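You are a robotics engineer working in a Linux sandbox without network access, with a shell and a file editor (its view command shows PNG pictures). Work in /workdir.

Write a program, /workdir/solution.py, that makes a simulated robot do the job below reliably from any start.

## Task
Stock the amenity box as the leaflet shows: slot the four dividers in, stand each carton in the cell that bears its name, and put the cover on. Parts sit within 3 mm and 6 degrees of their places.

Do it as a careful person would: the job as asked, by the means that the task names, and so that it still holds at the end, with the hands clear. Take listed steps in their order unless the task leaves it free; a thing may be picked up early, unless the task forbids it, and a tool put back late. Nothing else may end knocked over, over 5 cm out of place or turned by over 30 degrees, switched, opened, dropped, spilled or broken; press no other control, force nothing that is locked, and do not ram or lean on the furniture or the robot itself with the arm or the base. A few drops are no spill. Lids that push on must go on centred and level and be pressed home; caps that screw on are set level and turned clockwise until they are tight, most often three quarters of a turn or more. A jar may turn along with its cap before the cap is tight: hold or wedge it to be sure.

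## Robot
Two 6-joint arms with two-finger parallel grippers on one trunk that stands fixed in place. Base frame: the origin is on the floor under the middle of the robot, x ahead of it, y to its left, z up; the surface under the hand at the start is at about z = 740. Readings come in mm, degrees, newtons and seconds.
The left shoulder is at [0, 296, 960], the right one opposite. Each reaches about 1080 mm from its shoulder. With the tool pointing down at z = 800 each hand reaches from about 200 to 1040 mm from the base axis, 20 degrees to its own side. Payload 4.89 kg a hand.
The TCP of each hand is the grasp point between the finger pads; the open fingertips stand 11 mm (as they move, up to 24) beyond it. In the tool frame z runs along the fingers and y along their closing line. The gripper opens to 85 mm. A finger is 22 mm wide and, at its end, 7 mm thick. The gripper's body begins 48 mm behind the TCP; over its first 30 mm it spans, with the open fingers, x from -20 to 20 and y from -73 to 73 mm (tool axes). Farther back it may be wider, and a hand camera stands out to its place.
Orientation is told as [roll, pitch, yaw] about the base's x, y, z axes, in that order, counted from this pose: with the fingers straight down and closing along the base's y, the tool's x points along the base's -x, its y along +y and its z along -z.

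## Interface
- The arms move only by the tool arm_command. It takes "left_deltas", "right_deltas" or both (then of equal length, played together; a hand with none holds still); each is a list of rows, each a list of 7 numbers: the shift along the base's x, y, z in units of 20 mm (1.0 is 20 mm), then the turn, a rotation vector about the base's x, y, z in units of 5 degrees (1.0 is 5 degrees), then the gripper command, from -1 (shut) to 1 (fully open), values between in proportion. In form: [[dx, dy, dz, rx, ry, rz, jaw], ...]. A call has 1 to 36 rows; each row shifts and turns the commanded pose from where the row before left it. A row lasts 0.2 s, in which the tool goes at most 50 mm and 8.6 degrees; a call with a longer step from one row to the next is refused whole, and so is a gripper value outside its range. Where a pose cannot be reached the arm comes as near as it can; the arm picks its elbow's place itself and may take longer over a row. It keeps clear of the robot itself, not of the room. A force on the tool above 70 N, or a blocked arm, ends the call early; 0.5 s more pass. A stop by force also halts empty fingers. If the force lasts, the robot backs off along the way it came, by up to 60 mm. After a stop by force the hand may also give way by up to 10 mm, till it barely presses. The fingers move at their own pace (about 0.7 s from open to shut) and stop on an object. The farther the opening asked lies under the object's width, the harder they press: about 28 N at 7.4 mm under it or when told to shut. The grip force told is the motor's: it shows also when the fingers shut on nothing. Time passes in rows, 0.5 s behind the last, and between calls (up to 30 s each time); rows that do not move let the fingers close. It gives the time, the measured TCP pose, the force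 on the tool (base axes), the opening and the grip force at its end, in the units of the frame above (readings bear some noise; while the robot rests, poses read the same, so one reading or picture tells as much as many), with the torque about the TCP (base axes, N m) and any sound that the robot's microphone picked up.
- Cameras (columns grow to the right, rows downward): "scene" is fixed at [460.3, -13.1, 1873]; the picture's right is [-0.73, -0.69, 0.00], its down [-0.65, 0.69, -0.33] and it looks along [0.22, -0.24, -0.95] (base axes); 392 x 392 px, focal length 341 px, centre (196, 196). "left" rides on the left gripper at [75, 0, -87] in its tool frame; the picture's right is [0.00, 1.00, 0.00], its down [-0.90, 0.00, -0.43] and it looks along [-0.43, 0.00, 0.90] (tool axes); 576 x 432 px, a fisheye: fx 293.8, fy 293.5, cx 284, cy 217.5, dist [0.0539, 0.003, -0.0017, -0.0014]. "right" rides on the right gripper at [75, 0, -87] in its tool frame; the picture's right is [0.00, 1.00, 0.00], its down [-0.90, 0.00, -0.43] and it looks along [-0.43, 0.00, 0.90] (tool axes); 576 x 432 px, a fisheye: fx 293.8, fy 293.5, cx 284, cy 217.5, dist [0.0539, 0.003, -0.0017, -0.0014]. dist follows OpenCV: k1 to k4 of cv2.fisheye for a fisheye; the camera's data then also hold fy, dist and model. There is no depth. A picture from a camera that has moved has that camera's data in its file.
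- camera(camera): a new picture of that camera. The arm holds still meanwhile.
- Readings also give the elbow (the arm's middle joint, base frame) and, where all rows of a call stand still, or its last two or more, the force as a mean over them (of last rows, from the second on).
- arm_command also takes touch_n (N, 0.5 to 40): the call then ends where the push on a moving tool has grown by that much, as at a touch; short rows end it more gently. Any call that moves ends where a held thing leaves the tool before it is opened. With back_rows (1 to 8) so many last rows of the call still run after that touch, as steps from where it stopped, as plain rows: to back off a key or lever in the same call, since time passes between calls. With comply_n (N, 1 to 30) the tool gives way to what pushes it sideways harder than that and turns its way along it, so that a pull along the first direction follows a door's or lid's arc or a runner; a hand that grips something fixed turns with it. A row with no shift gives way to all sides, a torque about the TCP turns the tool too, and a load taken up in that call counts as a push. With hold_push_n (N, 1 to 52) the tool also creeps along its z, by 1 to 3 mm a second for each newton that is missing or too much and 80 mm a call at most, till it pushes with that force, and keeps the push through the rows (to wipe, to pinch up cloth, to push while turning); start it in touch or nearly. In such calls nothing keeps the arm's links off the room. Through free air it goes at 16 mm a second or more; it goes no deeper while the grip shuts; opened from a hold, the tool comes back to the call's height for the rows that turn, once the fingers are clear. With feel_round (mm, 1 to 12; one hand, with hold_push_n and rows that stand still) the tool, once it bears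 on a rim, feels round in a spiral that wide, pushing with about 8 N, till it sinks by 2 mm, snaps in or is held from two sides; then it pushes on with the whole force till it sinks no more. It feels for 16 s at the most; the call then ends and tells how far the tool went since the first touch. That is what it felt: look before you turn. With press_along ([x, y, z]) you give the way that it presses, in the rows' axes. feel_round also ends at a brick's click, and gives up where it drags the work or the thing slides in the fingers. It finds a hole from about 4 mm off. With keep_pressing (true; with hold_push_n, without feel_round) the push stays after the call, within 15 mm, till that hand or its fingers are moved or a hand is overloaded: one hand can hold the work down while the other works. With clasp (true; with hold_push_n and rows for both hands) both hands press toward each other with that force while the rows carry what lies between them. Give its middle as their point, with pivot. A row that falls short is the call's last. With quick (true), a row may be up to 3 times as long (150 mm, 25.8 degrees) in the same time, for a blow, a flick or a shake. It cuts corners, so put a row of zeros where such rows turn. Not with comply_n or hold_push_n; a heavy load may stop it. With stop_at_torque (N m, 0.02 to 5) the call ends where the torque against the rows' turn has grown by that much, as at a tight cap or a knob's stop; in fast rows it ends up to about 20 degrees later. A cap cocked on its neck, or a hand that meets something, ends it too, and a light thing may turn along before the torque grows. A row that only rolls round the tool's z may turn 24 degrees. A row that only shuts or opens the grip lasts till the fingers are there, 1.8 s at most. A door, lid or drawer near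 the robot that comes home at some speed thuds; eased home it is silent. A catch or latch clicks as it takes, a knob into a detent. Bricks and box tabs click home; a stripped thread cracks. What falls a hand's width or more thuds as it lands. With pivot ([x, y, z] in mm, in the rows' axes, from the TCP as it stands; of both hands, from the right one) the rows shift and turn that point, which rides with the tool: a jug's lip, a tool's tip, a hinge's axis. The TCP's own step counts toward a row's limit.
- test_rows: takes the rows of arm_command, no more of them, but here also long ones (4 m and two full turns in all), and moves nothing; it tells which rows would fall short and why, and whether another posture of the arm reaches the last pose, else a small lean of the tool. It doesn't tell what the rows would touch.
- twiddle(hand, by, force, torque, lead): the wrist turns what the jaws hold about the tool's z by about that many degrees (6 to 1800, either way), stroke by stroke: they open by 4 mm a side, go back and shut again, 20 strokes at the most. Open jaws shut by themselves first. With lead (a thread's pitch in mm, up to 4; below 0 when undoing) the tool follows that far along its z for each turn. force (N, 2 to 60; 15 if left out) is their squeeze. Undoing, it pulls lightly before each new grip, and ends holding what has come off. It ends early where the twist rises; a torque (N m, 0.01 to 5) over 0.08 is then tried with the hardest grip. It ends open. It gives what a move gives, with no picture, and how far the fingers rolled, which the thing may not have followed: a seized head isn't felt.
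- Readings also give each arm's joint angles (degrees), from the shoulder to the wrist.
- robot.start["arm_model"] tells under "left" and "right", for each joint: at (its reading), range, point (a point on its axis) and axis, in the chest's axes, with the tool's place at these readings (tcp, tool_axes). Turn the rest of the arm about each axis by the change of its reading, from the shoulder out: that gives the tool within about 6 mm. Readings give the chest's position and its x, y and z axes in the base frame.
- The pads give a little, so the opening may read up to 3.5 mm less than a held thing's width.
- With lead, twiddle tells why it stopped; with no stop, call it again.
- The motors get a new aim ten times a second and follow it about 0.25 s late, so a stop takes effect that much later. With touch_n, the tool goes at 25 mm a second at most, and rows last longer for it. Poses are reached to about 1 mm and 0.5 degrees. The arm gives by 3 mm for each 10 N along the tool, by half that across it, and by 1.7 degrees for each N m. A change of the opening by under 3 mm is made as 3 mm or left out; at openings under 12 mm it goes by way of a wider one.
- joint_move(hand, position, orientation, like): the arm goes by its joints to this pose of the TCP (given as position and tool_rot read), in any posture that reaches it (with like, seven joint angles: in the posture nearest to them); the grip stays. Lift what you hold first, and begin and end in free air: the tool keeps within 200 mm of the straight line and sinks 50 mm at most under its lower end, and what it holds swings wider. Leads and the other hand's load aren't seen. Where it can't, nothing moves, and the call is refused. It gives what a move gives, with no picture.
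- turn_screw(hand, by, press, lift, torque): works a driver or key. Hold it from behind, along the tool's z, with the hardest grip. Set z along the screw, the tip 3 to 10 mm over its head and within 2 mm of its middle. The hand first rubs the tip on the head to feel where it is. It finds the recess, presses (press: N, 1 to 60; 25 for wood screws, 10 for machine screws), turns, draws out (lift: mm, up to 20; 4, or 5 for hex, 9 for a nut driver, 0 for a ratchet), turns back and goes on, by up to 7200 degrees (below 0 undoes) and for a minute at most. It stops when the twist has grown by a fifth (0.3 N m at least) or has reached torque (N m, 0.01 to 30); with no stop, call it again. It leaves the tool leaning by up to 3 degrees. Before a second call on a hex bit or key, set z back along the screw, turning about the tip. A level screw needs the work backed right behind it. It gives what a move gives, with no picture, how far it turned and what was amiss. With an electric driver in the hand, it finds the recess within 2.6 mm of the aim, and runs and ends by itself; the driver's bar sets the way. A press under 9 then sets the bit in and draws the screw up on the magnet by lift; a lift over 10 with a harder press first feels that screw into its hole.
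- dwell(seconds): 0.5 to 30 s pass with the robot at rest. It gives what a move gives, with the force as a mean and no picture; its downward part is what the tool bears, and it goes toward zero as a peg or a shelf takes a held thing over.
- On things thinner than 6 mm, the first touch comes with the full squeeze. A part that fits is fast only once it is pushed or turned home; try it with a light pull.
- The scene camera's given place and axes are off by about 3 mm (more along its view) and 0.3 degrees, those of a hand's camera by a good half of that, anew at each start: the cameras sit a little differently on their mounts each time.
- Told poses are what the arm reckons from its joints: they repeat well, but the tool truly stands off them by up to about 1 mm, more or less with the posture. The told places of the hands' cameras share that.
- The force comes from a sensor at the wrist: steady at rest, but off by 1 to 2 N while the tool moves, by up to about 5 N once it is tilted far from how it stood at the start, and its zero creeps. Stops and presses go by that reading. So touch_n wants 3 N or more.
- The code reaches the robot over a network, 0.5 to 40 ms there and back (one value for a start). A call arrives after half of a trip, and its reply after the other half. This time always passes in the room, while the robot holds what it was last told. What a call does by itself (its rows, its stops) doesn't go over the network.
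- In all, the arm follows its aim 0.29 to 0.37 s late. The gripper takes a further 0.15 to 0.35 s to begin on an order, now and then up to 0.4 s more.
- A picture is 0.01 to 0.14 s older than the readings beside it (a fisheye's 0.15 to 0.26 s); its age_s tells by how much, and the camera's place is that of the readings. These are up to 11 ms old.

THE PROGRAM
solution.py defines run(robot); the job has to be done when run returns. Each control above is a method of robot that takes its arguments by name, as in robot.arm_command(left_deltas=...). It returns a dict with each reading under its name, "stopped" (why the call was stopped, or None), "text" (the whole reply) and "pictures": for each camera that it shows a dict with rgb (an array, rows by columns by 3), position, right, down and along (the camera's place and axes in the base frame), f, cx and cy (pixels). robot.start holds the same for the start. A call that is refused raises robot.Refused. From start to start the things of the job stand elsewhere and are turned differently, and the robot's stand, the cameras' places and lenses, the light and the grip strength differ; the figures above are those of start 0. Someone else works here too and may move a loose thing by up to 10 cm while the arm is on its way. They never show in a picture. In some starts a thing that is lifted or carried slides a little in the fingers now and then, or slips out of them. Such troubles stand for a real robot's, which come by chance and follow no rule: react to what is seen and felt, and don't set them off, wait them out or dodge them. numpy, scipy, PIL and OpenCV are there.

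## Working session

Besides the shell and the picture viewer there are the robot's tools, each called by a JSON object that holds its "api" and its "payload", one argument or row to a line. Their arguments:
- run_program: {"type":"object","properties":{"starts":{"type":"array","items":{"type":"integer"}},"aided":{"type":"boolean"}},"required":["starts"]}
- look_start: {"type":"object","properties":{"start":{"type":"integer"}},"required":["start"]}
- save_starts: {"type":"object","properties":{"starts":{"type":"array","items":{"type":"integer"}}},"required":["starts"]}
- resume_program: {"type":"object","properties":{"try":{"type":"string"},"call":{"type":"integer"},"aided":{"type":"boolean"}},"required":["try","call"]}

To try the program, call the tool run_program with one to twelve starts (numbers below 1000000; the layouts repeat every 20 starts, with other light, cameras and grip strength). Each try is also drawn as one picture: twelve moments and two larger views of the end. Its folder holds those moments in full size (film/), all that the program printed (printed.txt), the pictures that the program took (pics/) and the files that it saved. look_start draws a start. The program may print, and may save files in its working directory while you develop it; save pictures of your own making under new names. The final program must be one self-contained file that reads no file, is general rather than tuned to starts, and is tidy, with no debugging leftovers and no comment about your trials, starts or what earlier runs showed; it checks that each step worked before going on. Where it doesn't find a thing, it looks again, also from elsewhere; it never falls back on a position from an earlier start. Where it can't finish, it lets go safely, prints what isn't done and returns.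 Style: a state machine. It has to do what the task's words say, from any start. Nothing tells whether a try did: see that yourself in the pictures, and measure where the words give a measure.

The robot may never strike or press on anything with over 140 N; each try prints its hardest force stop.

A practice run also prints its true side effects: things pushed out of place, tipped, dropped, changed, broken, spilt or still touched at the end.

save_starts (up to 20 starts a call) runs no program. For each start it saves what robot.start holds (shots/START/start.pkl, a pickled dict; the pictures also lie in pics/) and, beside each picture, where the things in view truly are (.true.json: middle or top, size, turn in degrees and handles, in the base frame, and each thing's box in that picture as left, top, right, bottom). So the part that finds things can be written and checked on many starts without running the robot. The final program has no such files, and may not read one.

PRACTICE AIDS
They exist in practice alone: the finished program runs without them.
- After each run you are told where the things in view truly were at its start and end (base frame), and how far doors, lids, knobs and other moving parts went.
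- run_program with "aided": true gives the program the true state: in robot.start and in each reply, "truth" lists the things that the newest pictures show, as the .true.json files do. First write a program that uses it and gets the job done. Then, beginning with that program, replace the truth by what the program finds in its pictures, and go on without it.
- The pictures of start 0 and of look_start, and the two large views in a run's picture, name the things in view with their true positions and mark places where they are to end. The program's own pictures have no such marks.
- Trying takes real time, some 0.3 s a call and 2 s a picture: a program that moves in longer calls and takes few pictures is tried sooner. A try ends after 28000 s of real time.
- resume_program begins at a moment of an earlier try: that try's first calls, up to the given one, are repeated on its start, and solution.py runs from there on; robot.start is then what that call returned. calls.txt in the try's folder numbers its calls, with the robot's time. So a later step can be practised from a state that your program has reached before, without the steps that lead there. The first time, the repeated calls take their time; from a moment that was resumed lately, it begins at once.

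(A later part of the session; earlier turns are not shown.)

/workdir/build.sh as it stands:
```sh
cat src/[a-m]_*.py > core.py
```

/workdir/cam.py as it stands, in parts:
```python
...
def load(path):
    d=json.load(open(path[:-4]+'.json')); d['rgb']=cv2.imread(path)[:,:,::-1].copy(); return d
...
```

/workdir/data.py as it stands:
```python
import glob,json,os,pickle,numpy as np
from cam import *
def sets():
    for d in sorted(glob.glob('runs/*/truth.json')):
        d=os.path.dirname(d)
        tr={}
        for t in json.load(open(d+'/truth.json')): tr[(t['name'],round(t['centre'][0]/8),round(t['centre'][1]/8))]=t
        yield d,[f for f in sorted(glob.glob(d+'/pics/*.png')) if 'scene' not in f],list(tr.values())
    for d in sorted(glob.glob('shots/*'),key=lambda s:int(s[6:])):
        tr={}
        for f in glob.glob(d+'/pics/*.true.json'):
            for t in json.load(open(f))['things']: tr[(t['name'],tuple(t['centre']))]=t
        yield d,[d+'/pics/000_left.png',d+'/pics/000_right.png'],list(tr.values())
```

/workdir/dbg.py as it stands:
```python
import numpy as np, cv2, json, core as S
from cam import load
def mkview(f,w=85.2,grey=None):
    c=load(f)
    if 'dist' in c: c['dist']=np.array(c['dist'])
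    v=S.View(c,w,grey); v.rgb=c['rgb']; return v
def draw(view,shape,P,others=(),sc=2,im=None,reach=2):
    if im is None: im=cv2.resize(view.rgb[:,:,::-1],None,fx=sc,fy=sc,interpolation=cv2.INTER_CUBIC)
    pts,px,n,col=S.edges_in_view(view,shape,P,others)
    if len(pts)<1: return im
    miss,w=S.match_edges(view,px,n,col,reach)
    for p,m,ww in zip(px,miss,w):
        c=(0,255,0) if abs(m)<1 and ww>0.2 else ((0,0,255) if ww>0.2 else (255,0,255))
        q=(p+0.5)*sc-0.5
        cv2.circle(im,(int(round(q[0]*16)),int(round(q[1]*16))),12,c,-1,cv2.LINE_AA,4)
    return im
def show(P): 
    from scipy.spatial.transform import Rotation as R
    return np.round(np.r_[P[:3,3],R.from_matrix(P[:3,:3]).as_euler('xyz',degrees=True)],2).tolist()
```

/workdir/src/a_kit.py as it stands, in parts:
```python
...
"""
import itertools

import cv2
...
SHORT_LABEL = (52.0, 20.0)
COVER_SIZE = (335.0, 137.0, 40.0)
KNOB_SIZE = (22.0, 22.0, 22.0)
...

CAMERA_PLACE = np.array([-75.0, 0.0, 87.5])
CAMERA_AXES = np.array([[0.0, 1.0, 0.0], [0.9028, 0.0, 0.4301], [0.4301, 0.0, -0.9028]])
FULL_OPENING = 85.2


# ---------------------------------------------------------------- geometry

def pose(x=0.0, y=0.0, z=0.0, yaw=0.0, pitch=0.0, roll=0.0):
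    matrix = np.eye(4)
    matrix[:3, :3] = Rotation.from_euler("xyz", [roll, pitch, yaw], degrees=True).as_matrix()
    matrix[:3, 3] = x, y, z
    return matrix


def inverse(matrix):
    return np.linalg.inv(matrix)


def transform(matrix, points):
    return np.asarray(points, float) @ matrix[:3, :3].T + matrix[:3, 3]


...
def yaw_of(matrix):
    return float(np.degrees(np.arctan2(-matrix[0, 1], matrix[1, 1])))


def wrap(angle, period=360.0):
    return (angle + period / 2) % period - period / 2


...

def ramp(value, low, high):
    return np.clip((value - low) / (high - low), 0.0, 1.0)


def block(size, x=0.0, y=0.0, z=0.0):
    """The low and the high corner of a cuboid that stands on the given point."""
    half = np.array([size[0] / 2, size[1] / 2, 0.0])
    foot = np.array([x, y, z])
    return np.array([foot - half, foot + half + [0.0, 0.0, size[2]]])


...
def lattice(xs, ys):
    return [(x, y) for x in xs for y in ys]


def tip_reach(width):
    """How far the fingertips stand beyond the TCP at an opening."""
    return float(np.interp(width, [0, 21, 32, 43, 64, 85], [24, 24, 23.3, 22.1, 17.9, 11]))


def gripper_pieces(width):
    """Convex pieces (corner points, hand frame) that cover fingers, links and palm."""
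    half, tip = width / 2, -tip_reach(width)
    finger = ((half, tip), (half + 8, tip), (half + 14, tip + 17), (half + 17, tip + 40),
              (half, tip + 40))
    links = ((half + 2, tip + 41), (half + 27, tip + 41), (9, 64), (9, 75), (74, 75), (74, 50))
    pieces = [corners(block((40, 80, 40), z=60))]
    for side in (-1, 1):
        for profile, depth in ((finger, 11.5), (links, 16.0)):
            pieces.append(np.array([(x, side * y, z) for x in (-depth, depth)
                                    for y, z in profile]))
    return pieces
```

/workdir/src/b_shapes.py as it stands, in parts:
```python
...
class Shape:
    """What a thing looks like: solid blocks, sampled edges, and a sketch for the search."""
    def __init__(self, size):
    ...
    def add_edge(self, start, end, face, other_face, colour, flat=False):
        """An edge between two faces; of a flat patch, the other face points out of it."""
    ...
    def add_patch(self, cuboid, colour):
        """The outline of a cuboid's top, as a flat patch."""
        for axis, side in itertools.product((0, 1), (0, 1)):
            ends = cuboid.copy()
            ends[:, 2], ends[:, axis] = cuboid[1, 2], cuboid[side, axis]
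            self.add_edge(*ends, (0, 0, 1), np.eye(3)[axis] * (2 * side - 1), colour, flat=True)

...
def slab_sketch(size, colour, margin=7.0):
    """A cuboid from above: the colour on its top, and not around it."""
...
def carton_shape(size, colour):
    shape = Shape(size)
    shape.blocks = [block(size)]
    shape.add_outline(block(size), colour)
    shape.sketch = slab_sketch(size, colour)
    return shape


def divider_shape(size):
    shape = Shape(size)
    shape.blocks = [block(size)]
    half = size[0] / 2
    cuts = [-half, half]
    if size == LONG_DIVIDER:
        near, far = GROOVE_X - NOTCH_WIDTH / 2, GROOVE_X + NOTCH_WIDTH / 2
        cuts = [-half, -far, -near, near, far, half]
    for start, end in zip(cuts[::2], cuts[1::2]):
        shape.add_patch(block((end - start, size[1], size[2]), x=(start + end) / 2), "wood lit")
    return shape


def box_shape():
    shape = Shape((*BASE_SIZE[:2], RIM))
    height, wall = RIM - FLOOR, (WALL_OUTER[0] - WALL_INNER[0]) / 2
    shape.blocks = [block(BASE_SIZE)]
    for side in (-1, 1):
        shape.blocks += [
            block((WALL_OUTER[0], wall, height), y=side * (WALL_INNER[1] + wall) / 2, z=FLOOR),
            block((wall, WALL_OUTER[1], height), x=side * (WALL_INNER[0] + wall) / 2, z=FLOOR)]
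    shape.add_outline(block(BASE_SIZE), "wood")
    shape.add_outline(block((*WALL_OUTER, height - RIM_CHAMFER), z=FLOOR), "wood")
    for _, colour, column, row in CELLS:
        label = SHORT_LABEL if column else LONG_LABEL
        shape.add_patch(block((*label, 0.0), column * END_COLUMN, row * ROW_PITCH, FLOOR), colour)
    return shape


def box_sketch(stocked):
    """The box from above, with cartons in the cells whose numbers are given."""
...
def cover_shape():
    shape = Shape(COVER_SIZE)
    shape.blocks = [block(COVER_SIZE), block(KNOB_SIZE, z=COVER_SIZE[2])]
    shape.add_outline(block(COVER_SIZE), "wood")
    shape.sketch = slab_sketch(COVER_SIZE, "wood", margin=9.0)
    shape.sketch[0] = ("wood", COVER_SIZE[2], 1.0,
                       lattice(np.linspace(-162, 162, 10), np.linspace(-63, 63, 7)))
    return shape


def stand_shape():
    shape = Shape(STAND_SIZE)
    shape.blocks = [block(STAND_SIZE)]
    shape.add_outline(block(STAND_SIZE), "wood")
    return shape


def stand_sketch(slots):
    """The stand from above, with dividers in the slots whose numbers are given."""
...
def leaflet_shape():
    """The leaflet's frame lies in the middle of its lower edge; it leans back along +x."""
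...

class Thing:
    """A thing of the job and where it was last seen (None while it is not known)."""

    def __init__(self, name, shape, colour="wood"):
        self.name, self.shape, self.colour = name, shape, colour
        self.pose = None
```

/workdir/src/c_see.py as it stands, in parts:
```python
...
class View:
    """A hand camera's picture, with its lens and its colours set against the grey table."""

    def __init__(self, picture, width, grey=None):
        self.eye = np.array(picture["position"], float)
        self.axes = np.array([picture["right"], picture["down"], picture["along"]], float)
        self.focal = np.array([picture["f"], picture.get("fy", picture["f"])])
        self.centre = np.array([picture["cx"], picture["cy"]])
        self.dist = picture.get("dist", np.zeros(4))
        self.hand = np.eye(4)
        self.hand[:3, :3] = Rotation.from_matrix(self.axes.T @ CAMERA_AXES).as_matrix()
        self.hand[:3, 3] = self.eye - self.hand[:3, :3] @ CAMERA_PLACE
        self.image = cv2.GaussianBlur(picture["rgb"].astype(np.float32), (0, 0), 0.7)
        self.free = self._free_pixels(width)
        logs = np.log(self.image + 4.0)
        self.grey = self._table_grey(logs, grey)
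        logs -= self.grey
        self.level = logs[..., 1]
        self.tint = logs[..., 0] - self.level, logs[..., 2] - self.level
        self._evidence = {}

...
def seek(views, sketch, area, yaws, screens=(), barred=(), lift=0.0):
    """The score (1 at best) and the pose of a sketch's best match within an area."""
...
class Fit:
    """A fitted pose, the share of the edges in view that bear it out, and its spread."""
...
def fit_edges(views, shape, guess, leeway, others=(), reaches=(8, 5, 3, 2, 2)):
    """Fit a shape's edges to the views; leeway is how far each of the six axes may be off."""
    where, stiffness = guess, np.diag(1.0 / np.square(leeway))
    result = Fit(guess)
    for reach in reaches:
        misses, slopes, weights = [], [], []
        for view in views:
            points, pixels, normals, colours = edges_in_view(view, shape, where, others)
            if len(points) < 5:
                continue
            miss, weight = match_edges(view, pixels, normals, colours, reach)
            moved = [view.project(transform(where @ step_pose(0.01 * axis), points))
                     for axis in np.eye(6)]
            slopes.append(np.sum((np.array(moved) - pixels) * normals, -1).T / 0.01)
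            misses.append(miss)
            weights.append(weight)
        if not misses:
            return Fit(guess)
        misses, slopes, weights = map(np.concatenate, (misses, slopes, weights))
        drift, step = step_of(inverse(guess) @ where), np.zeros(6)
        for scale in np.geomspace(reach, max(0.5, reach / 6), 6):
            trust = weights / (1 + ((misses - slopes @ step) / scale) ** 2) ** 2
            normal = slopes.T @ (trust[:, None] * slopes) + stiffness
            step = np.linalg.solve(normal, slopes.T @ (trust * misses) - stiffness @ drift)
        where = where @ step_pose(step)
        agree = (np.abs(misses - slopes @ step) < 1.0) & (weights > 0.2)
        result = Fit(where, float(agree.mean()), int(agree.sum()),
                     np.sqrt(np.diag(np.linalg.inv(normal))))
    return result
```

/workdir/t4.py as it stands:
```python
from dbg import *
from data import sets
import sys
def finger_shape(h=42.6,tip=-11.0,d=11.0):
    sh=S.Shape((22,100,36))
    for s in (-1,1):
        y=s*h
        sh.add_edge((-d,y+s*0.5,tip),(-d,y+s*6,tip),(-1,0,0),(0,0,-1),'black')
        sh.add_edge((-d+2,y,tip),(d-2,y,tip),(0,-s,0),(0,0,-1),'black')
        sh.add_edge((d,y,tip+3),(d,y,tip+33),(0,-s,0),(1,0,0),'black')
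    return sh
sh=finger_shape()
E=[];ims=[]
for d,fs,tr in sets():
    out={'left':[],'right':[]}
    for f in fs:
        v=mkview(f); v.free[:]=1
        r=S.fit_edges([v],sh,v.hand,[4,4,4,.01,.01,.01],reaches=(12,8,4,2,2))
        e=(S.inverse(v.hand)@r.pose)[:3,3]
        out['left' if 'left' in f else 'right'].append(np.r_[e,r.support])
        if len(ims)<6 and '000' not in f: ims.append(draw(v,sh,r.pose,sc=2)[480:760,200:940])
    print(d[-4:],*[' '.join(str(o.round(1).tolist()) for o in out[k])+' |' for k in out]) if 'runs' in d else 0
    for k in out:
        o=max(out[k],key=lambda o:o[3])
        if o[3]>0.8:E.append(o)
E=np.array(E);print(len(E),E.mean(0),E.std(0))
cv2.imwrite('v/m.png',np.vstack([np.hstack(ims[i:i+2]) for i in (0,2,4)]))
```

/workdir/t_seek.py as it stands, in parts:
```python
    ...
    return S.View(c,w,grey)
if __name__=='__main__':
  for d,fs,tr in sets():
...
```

View /workdir/v/m.png

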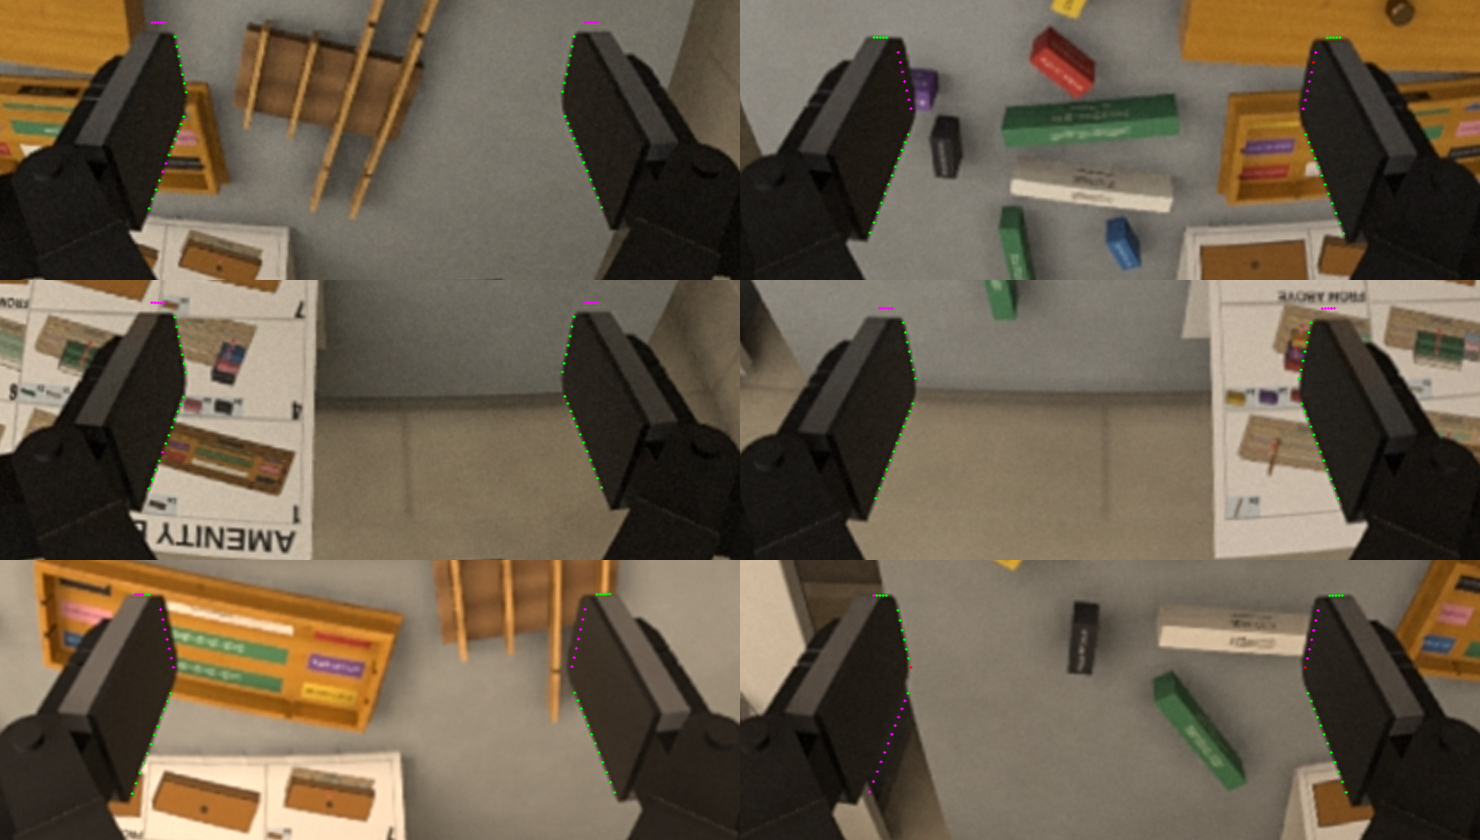

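```bash
cd /workdir && sed -i 's/sh.add_edge((-d,y+s\*0.5,tip),(-d,y+s\*6,tip)/sh.add_edge((-8.8,y+s*0.5,tip),(-8.8,y+s*6,tip)/; s/(-d+2,y,tip),(d-2,y,tip)/(-8,y,tip),(8,y,tip)/' t4.py && python3 t4.py
```

```text
t100 [0.1, 1.3, -3.0, 0.8] [0.1, 1.3, -3.0, 1.0] [0.2, 1.3, -3.0, 1.0] | [-0.3, -0.4, -0.1, 1.0] [-0.3, -0.4, 0.0, 1.0] [-0.3, -0.4, 0.0, 1.0] |
t101 [-2.1, 0.8, 1.5, 0.9] [-2.1, 0.8, 1.5, 0.9] [-2.0, 0.8, 1.5, 1.0] | [-2.5, -0.9, 2.4, 1.0] [-2.4, -0.8, 2.3, 0.7] [-2.5, -0.9, 2.3, 1.0] |
t102 [0.5, -1.4, 2.5, 0.8] [0.6, -1.4, 2.3, 1.0] [0.6, -1.4, 2.4, 1.0] | [0.5, -1.2, 1.3, 1.0] [0.6, -1.2, 1.7, 0.8] [0.6, -1.2, 1.6, 1.0] |
t103 [1.0, -0.1, -0.6, 0.9] [0.8, -0.2, -0.4, 1.0] [0.9, -0.1, -0.7, 1.0] | [1.3, 0.7, -2.6, 1.0] [1.3, 0.7, -2.6, 1.0] [1.3, 0.7, -2.7, 1.0] |
t104 [-1.4, -0.3, 1.6, 0.8] [-1.5, -0.3, 1.8, 0.9] [-1.4, -0.3, 1.7, 1.0] | [-1.3, -0.8, 1.2, 1.0] [-1.3, -0.8, 1.1, 1.0] [-1.2, -0.8, 1.2, 1.0] |
t105 [-0.7, 0.9, 2.2, 0.9] [-0.7, 0.9, 2.2, 1.0] [-0.7, 0.9, 2.3, 1.0] | [1.3, -1.4, -2.6, 1.0] [1.4, -1.3, -2.8, 0.8] [1.2, -1.4, -2.5, 1.0] |
t106 [0.2, -0.1, -0.1, 0.7] [0.2, -0.1, 0.0, 0.9] [0.2, -0.1, 0.0, 0.9] | [0.4, 0.4, -1.2, 1.0] [0.4, 0.4, -1.2, 1.0] [0.4, 0.4, -1.1, 1.0] |
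t107 [0.5, -0.2, -4.7, 0.9] [0.4, -0.1, -4.9, 1.0] [0.4, -0.1, -5.0, 1.0] | [-0.8, 0.9, 1.3, 1.0] [-0.6, 0.9, 1.2, 0.9] [-0.8, 0.9, 1.3, 1.0] |
t108 [2.1, 1.0, 1.0, 0.8] [2.1, 1.0, 1.3, 0.9] [2.1, 1.0, 1.0, 1.0] | [1.0, 1.2, -1.0, 1.0] [0.9, 1.2, -1.2, 1.0] [1.0, 1.2, -1.0, 1.0] |
t109 [-3.0, 1.9, 4.9, 0.9] [-3.0, 1.9, 4.8, 0.9] [-3.0, 1.9, 4.9, 1.0] | [0.9, -1.2, -2.0, 1.0] [0.9, -1.2, -2.0, 1.0] [0.9, -1.2, -1.9, 1.0] |
67 [-0.28737539 -0.05066772  0.30908887  0.95100584] [1.26598079 1.01406004 2.08109769 0.04711334]
```

```bash
cd /workdir && cat > t5.py <<'E'
from dbg import *
from data import sets
for d,fs,tr in sets():
    if 'runs' in d or int(d[6:])>19: continue
    b=[t for t in tr if t['name']=='amenity box']
    if not b: print(d,'nobox');continue
    b=b[0];B=S.pose(*b['centre'][:2],740,b['yaw'])
    R=np.array([60,-420]);L=np.array([60,420])
    rc=[np.linalg.norm(S.transform(B,[c*120.7,r*37,0])[:2]-R) for _,_,c,r in S.CELLS]
    ld=[np.linalg.norm(S.transform(B,[x,y,0])[:2]-L) for x in (-87,87) for y in (-18.5,18.5)]
    cov=[t for t in tr if t['name']=='bamboo cover']
    ds=[np.linalg.norm(np.array(t['centre'][:2])-L) for t in tr if 'divider' in t['name']]
    print(d,b['centre'][:2],b['yaw'],'cells R',np.round(sorted(rc)[-3:]),'div L',np.round(max(ld)),'stand',np.round([min(ds),max(ds)]) if ds else None,'cover',[(c['centre'][:2],c['yaw']) for c in cov[:1]])
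E
python3 t5.py; python3 - <<'E'
import pickle
s=pickle.load(open('/workdir/shots/0/start.pkl','rb'))
print(s['arm_model']['right'])
E
```

```text
shots/0 [786.0, -70.0] -89.0 cells R [840. 863. 895.] div L 943.0 stand [684. 692.] cover [([603.0, -120.0], 85.0)]
shots/1 [712.0, 101.0] 78.0 cells R [911. 931. 953.] div L 769.0 stand [582. 610.] cover [([511.0, 101.0], -90.0)]
shots/2 [780.0, -91.0] -91.0 cells R [825. 851. 882.] div L 949.0 stand [666. 729.] cover [([614.0, -99.0], -91.0)]
shots/3 [590.0, -50.0] -90.0 cells R [696. 722. 750.] div L 782.0 stand [455. 499.] cover [([422.0, -31.0], -95.0)]
shots/4 [794.0, -4.0] -91.0 cells R [882. 911. 941.] div L 909.0 stand [619. 688.] cover [([602.0, 1.0], -94.0)]
shots/5 [739.0, 92.0] -93.0 cells R [907. 933. 959.] div L 808.0 stand [722. 725.] cover [([535.0, 171.0], -90.0)]
shots/6 [759.0, 74.0] 102.0 cells R [890. 910. 943.] div L 850.0 stand [678. 695.] cover [([543.0, 89.0], -89.0)]
shots/7 [603.0, 128.0] -97.0 cells R [851. 870. 891.] div L 669.0 stand [489. 512.] cover [([393.0, 86.0], -93.0)]
shots/8 [707.0, -63.0] 82.0 cells R [791. 817. 844.] div L 868.0 stand [693. 721.] cover [([514.0, -25.0], -94.0)]
shots/9 [633.0, 8.0] -88.0 cells R [763. 790. 818.] div L 776.0 stand [526. 547.] cover [([395.0, -16.0], -87.0)]
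shots/10 [695.0, 51.0] -85.0 cells R [831. 860. 889.] div L 802.0 stand [473. 525.] cover [([450.0, 39.0], -92.0)]
shots/11 [641.0, -18.0] -91.0 cells R [756. 783. 811.] div L 796.0 stand [636. 640.] cover [([466.0, -60.0], -91.0)]
shots/12 [773.0, -7.0] -89.0 cells R [859. 889. 919.] div L 895.0 stand [693. 725.] cover [([597.0, -2.0], -88.0)]
shots/13 [706.0, -47.0] -92.0 cells R [788. 816. 845.] div L 863.0 stand [683. 712.] cover [([503.0, -22.0], -93.0)]
shots/14 [709.0, 85.0] 105.0 cells R [857. 876. 909.] div L 804.0 stand [575. 602.] cover [([491.0, 149.0], -88.0)]
shots/15 [645.0, 15.0] -89.0 cells R [779. 805. 833.] div L 780.0 stand [625. 671.] cover [([466.0, 33.0], -94.0)]
shots/16 [763.0, 80.0] -77.0 cells R [897. 916. 948.] div L 852.0 stand [660. 676.] cover [([560.0, 102.0], -86.0)]
shots/17 [729.0, -40.0] -93.0 cells R [812. 841. 869.] div L 876.0 stand [573. 642.] cover [([550.0, -21.0], -85.0)]
shots/18 [769.0, -112.0] -89.0 cells R [807. 827. 859.] div L 956.0 stand [710. 714.] cover [([597.0, -91.0], -92.0)]
shots/19 [763.0, -58.0] -96.0 cells R [835. 863. 892.] div L 910.0 stand [707. 778.] cover [([565.0, -52.0], -94.0)]
{'at': [-13.45, -6.62, 0.0, 116.05, 109.41, 90.02, -13.43], 'range': [[-170.0, 170.0], [-95.0, 112.0], [0.0, 0.0], [2.0, 164.0], [-66.0, 273.0], [-170.0, 170.0], [-175.0, 175.0]], 'point': [[60.0, -420.0, 0.0], [92.1, -285.8, 0.0], [92.1, -285.8, 0.0], [14.0, -401.8, 422.2], [373.5, -487.8, 291.7], [403.1, -364.3, 291.7], [500.3, -387.6, 191.7]], 'axis': [[0.0, 0.0, 1.0], [0.2326, 0.9726, 0.0], [0.0, 0.0, 0.0], [0.2326, 0.9726, 0.0], [-0.2326, -0.9726, 0.0], [-0.9726, 0.2326, 0.0004], [-0.0004, -0.0003, -1.0]], 'slides': [False, False, False, False, False, False, False], 'tcp': [500.2, -387.6, 49.7], 'tool_axes': [[-1.0, 0.0003, 0.0004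], [0.0003, 1.0, -0.0003], [-0.0004, -0.0003, -1.0]]}
```

```bash
cd /workdir
python3 - <<'E'
s=open('src/a_kit.py').read()
s=s.replace('import itertools\n','import enum\nimport itertools\n')
s=s.replace('COVER_SIZE = (335.0, 137.0, 40.0)','COVER_SIZE = (137.0, 335.0, 40.0)')
s=s.replace('''CAMERA_PLACE = np.array''','''# ---------------------------------------------------------------- the robot

CAMERA_PLACE = np.array''')
s=s.replace('''FULL_OPENING = 85.2
''','''FULL_OPENING = 85.2
ROW_UNITS = np.array([20.0, 20.0, 20.0, 5.0, 5.0, 5.0])
MAX_ROWS = 36
MAX_YAW = 128.0
WRIST_HEIGHT = 242.0
WRIST_ASIDE = 134.0
WRIST_AHEAD = 100.0
ARM_LENGTH = 806.0
''')
s=s.replace('''def ramp(value''','''def angles_of(matrix):
    """Yaw, pitch and roll."""
    return Rotation.from_matrix(matrix[:3, :3]).as_euler("xyz", degrees=True)[::-1]


def levelled(matrix, z):
    return pose(matrix[0, 3], matrix[1, 3], z, yaw_of(matrix))


def between(start, goal, stride, turn=7.0):
    """Evenly spaced poses after the start, up to the goal."""
    first, last = (np.r_[matrix[:3, 3], angles_of(matrix)] for matrix in (start, goal))
    count = max(np.linalg.norm((last - first)[:3]) / stride,
                np.linalg.norm((last - first)[3:]) / turn)
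    return [pose(*step) for step in np.linspace(first, last, max(1, int(np.ceil(count))) + 1)[1:]]


def ramp(value''')
s=s.replace('''    return pieces

''','''    return pieces


def gripper_balls(width):
    """Balls (x, y, z, radius; hand frame) that stand for fingers, palm, camera and wrist."""
    half, tip = width / 2, -tip_reach(width)
    balls = [(0, 0, 85, 42), (*CAMERA_PLACE + (0, 0, 10), 30), (0, 0, 150, 50), (0, 0, 240, 70)]
    for side in (-1, 1):
        balls += [(x, side * (half + 3.5), tip + 3.5, 3.5) for x in (-7, 0, 7)]
        balls += [(x, side * (half + 4.5), tip + 12, 4.5) for x in (-7, 0, 7)]
        balls += [(x, side * (half + 7.0), tip + 24, 7.0) for x in (-5, 5)]
        balls += [(0, side * (half + 15), tip + 46, 16), (0, side * 54, 62, 20)]
    return np.array(balls, float)

''')
open('src/a_kit.py','w').write(s)

s=open('src/b_shapes.py').read()
a=s.index('def divider_shape'); b=s.index('def box_shape')
s=s[:a]+'''def divider_shape(size):
    shape = Shape(size)
    shape.blocks = [block(size)]
    shape.add_patch(block(size), "wood lit")
    shape.sketch = [("wood", size[2] - 4, 1.0, lattice(np.linspace(-0.47, 0.47, 12) * size[0], [0]))]
    return shape


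def fingertips_shape():
    """The edges of the fully open fingers that stand out in the hand's own picture."""
    shape = Shape((22.0, 100.0, 36.0))
    tip = -tip_reach(FULL_OPENING)
    for side in (-1, 1):
        y, inward = side * FULL_OPENING / 2, (0, -side, 0)
        shape.add_edge((-8.8, y, tip), (-8.8, y + side * 6, tip), (-1, 0, 0), (0, 0, -1), "black")
        shape.add_edge((-8, y, tip), (8, y, tip), inward, (0, 0, -1), "black")
        shape.add_edge((11, y, tip + 3), (11, y, tip + 33), inward, (1, 0, 0), "black")
    return shape


'''+s[b:]
s=s.replace('lattice(np.linspace(-162, 162, 10), np.linspace(-63, 63, 7))','lattice(np.linspace(-63, 63, 7), np.linspace(-162, 162, 10))')
s=s.replace('''    shape.sketch = slab_sketch(size, colour)
''','''    ring = np.array(size[:2]) / 2 + 18.0
    shape.sketch = slab_sketch(size, colour) + [
        ("table", 0.0, 0.3, lattice((-ring[0], 0, ring[0]), (-ring[1], ring[1]))
         + lattice((-ring[0], ring[0]), [0]))]
''')
s=s[:s.index('class Thing')]
open('src/b_shapes.py','w').write(s)
E
python3 - <<'E'
s=open('/workdir/src/c_see.py').read()
s=s.replace('''    def __init__(self, picture, width, grey=None):
        self.eye = np.array(picture["position"], float)
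''','''    def __init__(self, picture, width, grey=None, mount=np.zeros(3)):
''').replace('''        self.hand[:3, 3] = self.eye - self.hand[:3, :3] @ CAMERA_PLACE
''','''        self.hand[:3, 3] = picture["position"] - self.hand[:3, :3] @ CAMERA_PLACE
        self.eye = transform(self.hand, CAMERA_PLACE + mount)
''')
s=s.replace('''        result = Fit(where, float(agree.mean()), int(agree.sum()),''','''        result = Fit(where, float(agree.sum() / (agree | ~creases).sum()), int(agree.sum()),''')
s=s.replace("misses, slopes, weights = [], [], []","misses, slopes, weights, creases = [], [], [], []").replace("            weights.append(weight)\n","            weights.append(weight)\n            creases.append(colours == \"lit\")\n").replace("misses, slopes, weights = map(np.concatenate, (misses, slopes, weights))","misses, slopes, weights, creases = map(np.concatenate, (misses, slopes, weights, creases))")
s=s.replace("float(agree.sum() / (agree | ~creases).sum())","agree.sum() / max(1, (agree | ~creases).sum())")
open('/workdir/src/c_see.py','w').write(s)
E
cd /workdir; sh build.sh; cat > t6.py <<'E'
from dbg import *
from data import sets
import time,sys
AREA=[(280,1120),(-720,720)]
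def calib(fs):
    ims=[]
    for f in fs:
        v=mkview(f);v.free[:]=1
        r=S.fit_edges([v],S.fingertips_shape(),v.hand,[4,4,4,.01,.01,.01],reaches=(12,8,4,2,2)); ims.append((r.support,-(S.inverse(v.hand)@r.pose)[:3,3]))
    return max(ims,key=lambda a:a[0])[1]
def views(fs):
    m={k:calib([f for f in fs if k in f]) for k in ('left','right')}
    V=[]
    for f in fs:
        c=load(f);c['dist']=np.array(c['dist']);v=S.View(c,85.2,None,m['left' if 'left' in f else 'right']);v.rgb=c['rgb'];V.append(v)
    return V
FLAT=[8,8,.5,.1,.1,10]
if __name__=='__main__':
  for d,fs,tr in sets():
    if 'runs' not in d: continue
    t0=time.time();V=views(fs[2:]);out=[]
    def rep(name,sc,P,sh,oth,off=0,per=180):
        r=S.fit_edges(V,sh,P,FLAT,oth,reaches=(5,3,2,2));P=r.pose
        c=[t for t in tr if t['name'].startswith(name)]
        t=min(c,key=lambda t:np.hypot(*(P[:2,3]-t['centre'][:2])))
        out.append(f"{name[:4]} {sc:.2f},{r.support:.2f} {np.hypot(*(P[:2,3]-t['centre'][:2])):.0f}/{S.wrap(S.yaw_of(P)-t['yaw']-off,per):.0f}")
        return P
    ls=S.leaflet_shape();sc,L=S.seek(V,ls.sketch,[(600,1100),(-400,400)],np.arange(-40,41,4));out.append(f'L {sc:.2f} {L[0,3]:.0f},{L[1,3]:.0f},{S.yaw_of(L):.0f}')
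    scr=[(ls,L)];bs=S.box_shape()
    sc,B=S.seek(V,S.box_sketch(()),AREA,np.arange(0,360,5),scr);B=rep('amenity',sc,B,bs,scr,per=360);scr.append((bs,B))
    sc,P=S.seek(V,S.stand_sketch(range(4)),AREA,np.arange(0,360,4),scr);ss=S.stand_shape()
    dv=[(S.divider_shape(z),P@S.pose(y=y,z=5)) for y,z in S.STAND_SLOTS]
    P=rep('divider',sc,P,ss,scr+dv,90,360);scr.append((ss,P))
    cs=S.cover_shape();sc,C=S.seek(V,cs.sketch,AREA,np.arange(0,180,4),scr,[(B[:2,3],100)]);C=rep('bamboo',sc,C,cs,scr,90);scr.append((cs,C))
    bar=[]
    for name,col,c,r in S.CELLS:
        sh=S.carton_shape(S.SHORT_CARTON if c else S.LONG_CARTON,col)
        sc,P=S.seek(V,sh.sketch,AREA,np.arange(0,180,6),scr,bar);P=rep(name,sc,P,sh,scr)
        bar+=[(S.transform(P,[x,0,0])[:2],25) for x in ((0,) if c else (-80,-40,0,40,80))]
    print(d[-3:],' | '.join(out),round(time.time()-t0))
E
python3 t6.py
```

```text
100 L 0.83 920,-55,-0 | amen 0.87,0.65 1/0 | divi 0.93,0.71 0/0 | bamb 0.68,0.83 3/0 | shoe 0.87,0.94 3/-1 | cott 1.08,1.00 4/-0 | show 0.99,0.84 2/0 | comb 1.19,0.48 2/-1 | dent 1.14,0.95 1/-1 | dent 0.99,0.80 3/-1 | hand 1.20,0.94 2/-0 | ear  1.17,0.94 2/1 | sewi 1.21,0.74 3/1 7
101 L 0.92 875,70,4 | amen 0.80,0.51 3/-1 | divi 0.96,0.61 4/0 | bamb 0.81,0.84 3/-0 | shoe 0.96,0.57 4/-0 | cott 1.13,0.88 4/-0 | show 0.92,0.86 3/0 | comb 1.17,0.51 2/0 | dent 1.21,1.00 4/0 | dent 1.07,0.70 2/0 | hand 1.29,0.90 4/-0 | ear  0.80,0.88 3/-0 | sewi 1.11,0.68 4/1 6
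102 L 0.73 923,-59,-12 | amen 0.85,0.65 1/0 | divi 0.89,0.62 5/0 | bamb 0.61,0.60 1/-0 | shoe 0.89,0.22 193/-90 | cott 1.19,0.99 1/0 | show 1.03,0.96 2/-0 | comb 1.16,0.49 1/-0 | dent 1.18,0.78 2/0 | dent 0.93,0.78 1/-1 | hand 1.05,0.93 2/-1 | ear  1.16,0.88 0/-1 | sewi 1.05,0.85 1/3 7
103 L 0.88 785,-52,3 | amen 0.81,0.53 2/0 | divi 0.93,0.76 1/0 | bamb 0.78,0.65 5/-0 | shoe 1.18,0.86 4/-0 | cott 1.30,1.00 4/-0 | show 1.03,0.77 2/0 | comb 1.26,0.54 4/1 | dent 1.29,0.95 5/-0 | dent 1.05,0.68 2/0 | hand 1.08,0.77 1/1 | ear  1.11,0.79 1/-1 | sewi 1.27,0.96 4/1 7
104 L 0.85 980,62,7 | amen 0.84,0.68 5/-0 | divi 0.98,0.56 3/-0 | bamb 0.63,0.75 1/-0 | shoe 1.04,0.63 4/-0 | cott 0.91,0.79 5/0 | show 0.98,0.68 1/-6 | comb 1.16,0.53 5/-0 | dent 0.90,0.75 5/-0 | dent 0.93,0.66 4/-0 | hand 1.04,0.46 2/-12 | ear  1.19,0.76 4/0 | sewi 1.13,0.73 1/-0 7
105 L 0.91 934,149,3 | amen 0.87,0.64 2/0 | divi 0.98,0.85 2/-1 | bamb 0.88,0.87 2/-1 | shoe 1.08,0.36 13/-0 | cott 1.01,0.72 1/1 | show 0.87,0.87 2/-1 | comb 1.25,0.66 1/-0 | dent 1.15,0.91 1/-0 | dent 0.93,0.74 2/-0 | hand 0.97,0.79 3/1 | ear  1.00,0.83 2/-0 | sewi 1.28,0.75 1/-1 7
106 L 0.88 945,120,-2 | amen 0.82,0.59 5/1 | divi 0.94,0.58 1/-4 | bamb 0.75,0.79 3/-0 | shoe 1.15,0.84 3/0 | cott 1.15,0.93 4/-0 | show 1.19,0.60 2/0 | comb 1.17,0.38 2/1 | dent 1.02,0.63 2/-0 | dent 0.80,0.58 4/0 | hand 0.94,0.55 1/-4 | ear  1.02,0.68 3/-4 | sewi 0.89,0.71 1/0 7
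107 L 0.90 791,183,5 | amen 0.87,0.62 2/0 | divi 1.00,0.76 2/1 | bamb 0.85,0.74 2/0 | shoe 1.07,0.72 311/2 | cott 1.01,0.86 2/-0 | show 1.13,0.91 1/-0 | comb 1.22,0.54 2/0 | dent 1.07,0.73 2/-0 | dent 0.98,0.87 3/0 | hand 1.25,0.86 2/0 | ear  1.26,0.87 3/1 | sewi 1.30,0.98 2/0 7
108 L 0.77 873,-23,-7 | amen 0.84,0.55 1/0 | divi 0.90,0.69 1/0 | bamb 0.74,0.58 3/-0 | shoe 1.11,0.99 1/1 | cott 1.14,0.66 2/-0 | show 1.27,0.70 1/-0 | comb 1.22,0.53 3/-0 | dent 1.19,0.61 5/1 | dent 1.09,0.81 1/-1 | hand 1.30,0.98 1/1 | ear  1.16,0.67 2/-1 | sewi 1.24,0.97 2/-0 7
109 L 0.92 746,-121,-0 | amen 0.87,0.65 1/-0 | divi 0.97,0.64 3/-1 | bamb 0.79,1.00 2/0 | shoe 1.08,1.00 2/1 | cott 1.30,0.74 0/0 | show 1.30,1.00 2/1 | comb 1.25,0.51 4/0 | dent 1.16,0.66 2/0 | dent 1.02,0.95 3/0 | hand 1.30,1.00 2/-1 | ear  0.95,0.80 2/-1 | sewi 1.26,0.76 2/-2 7
```

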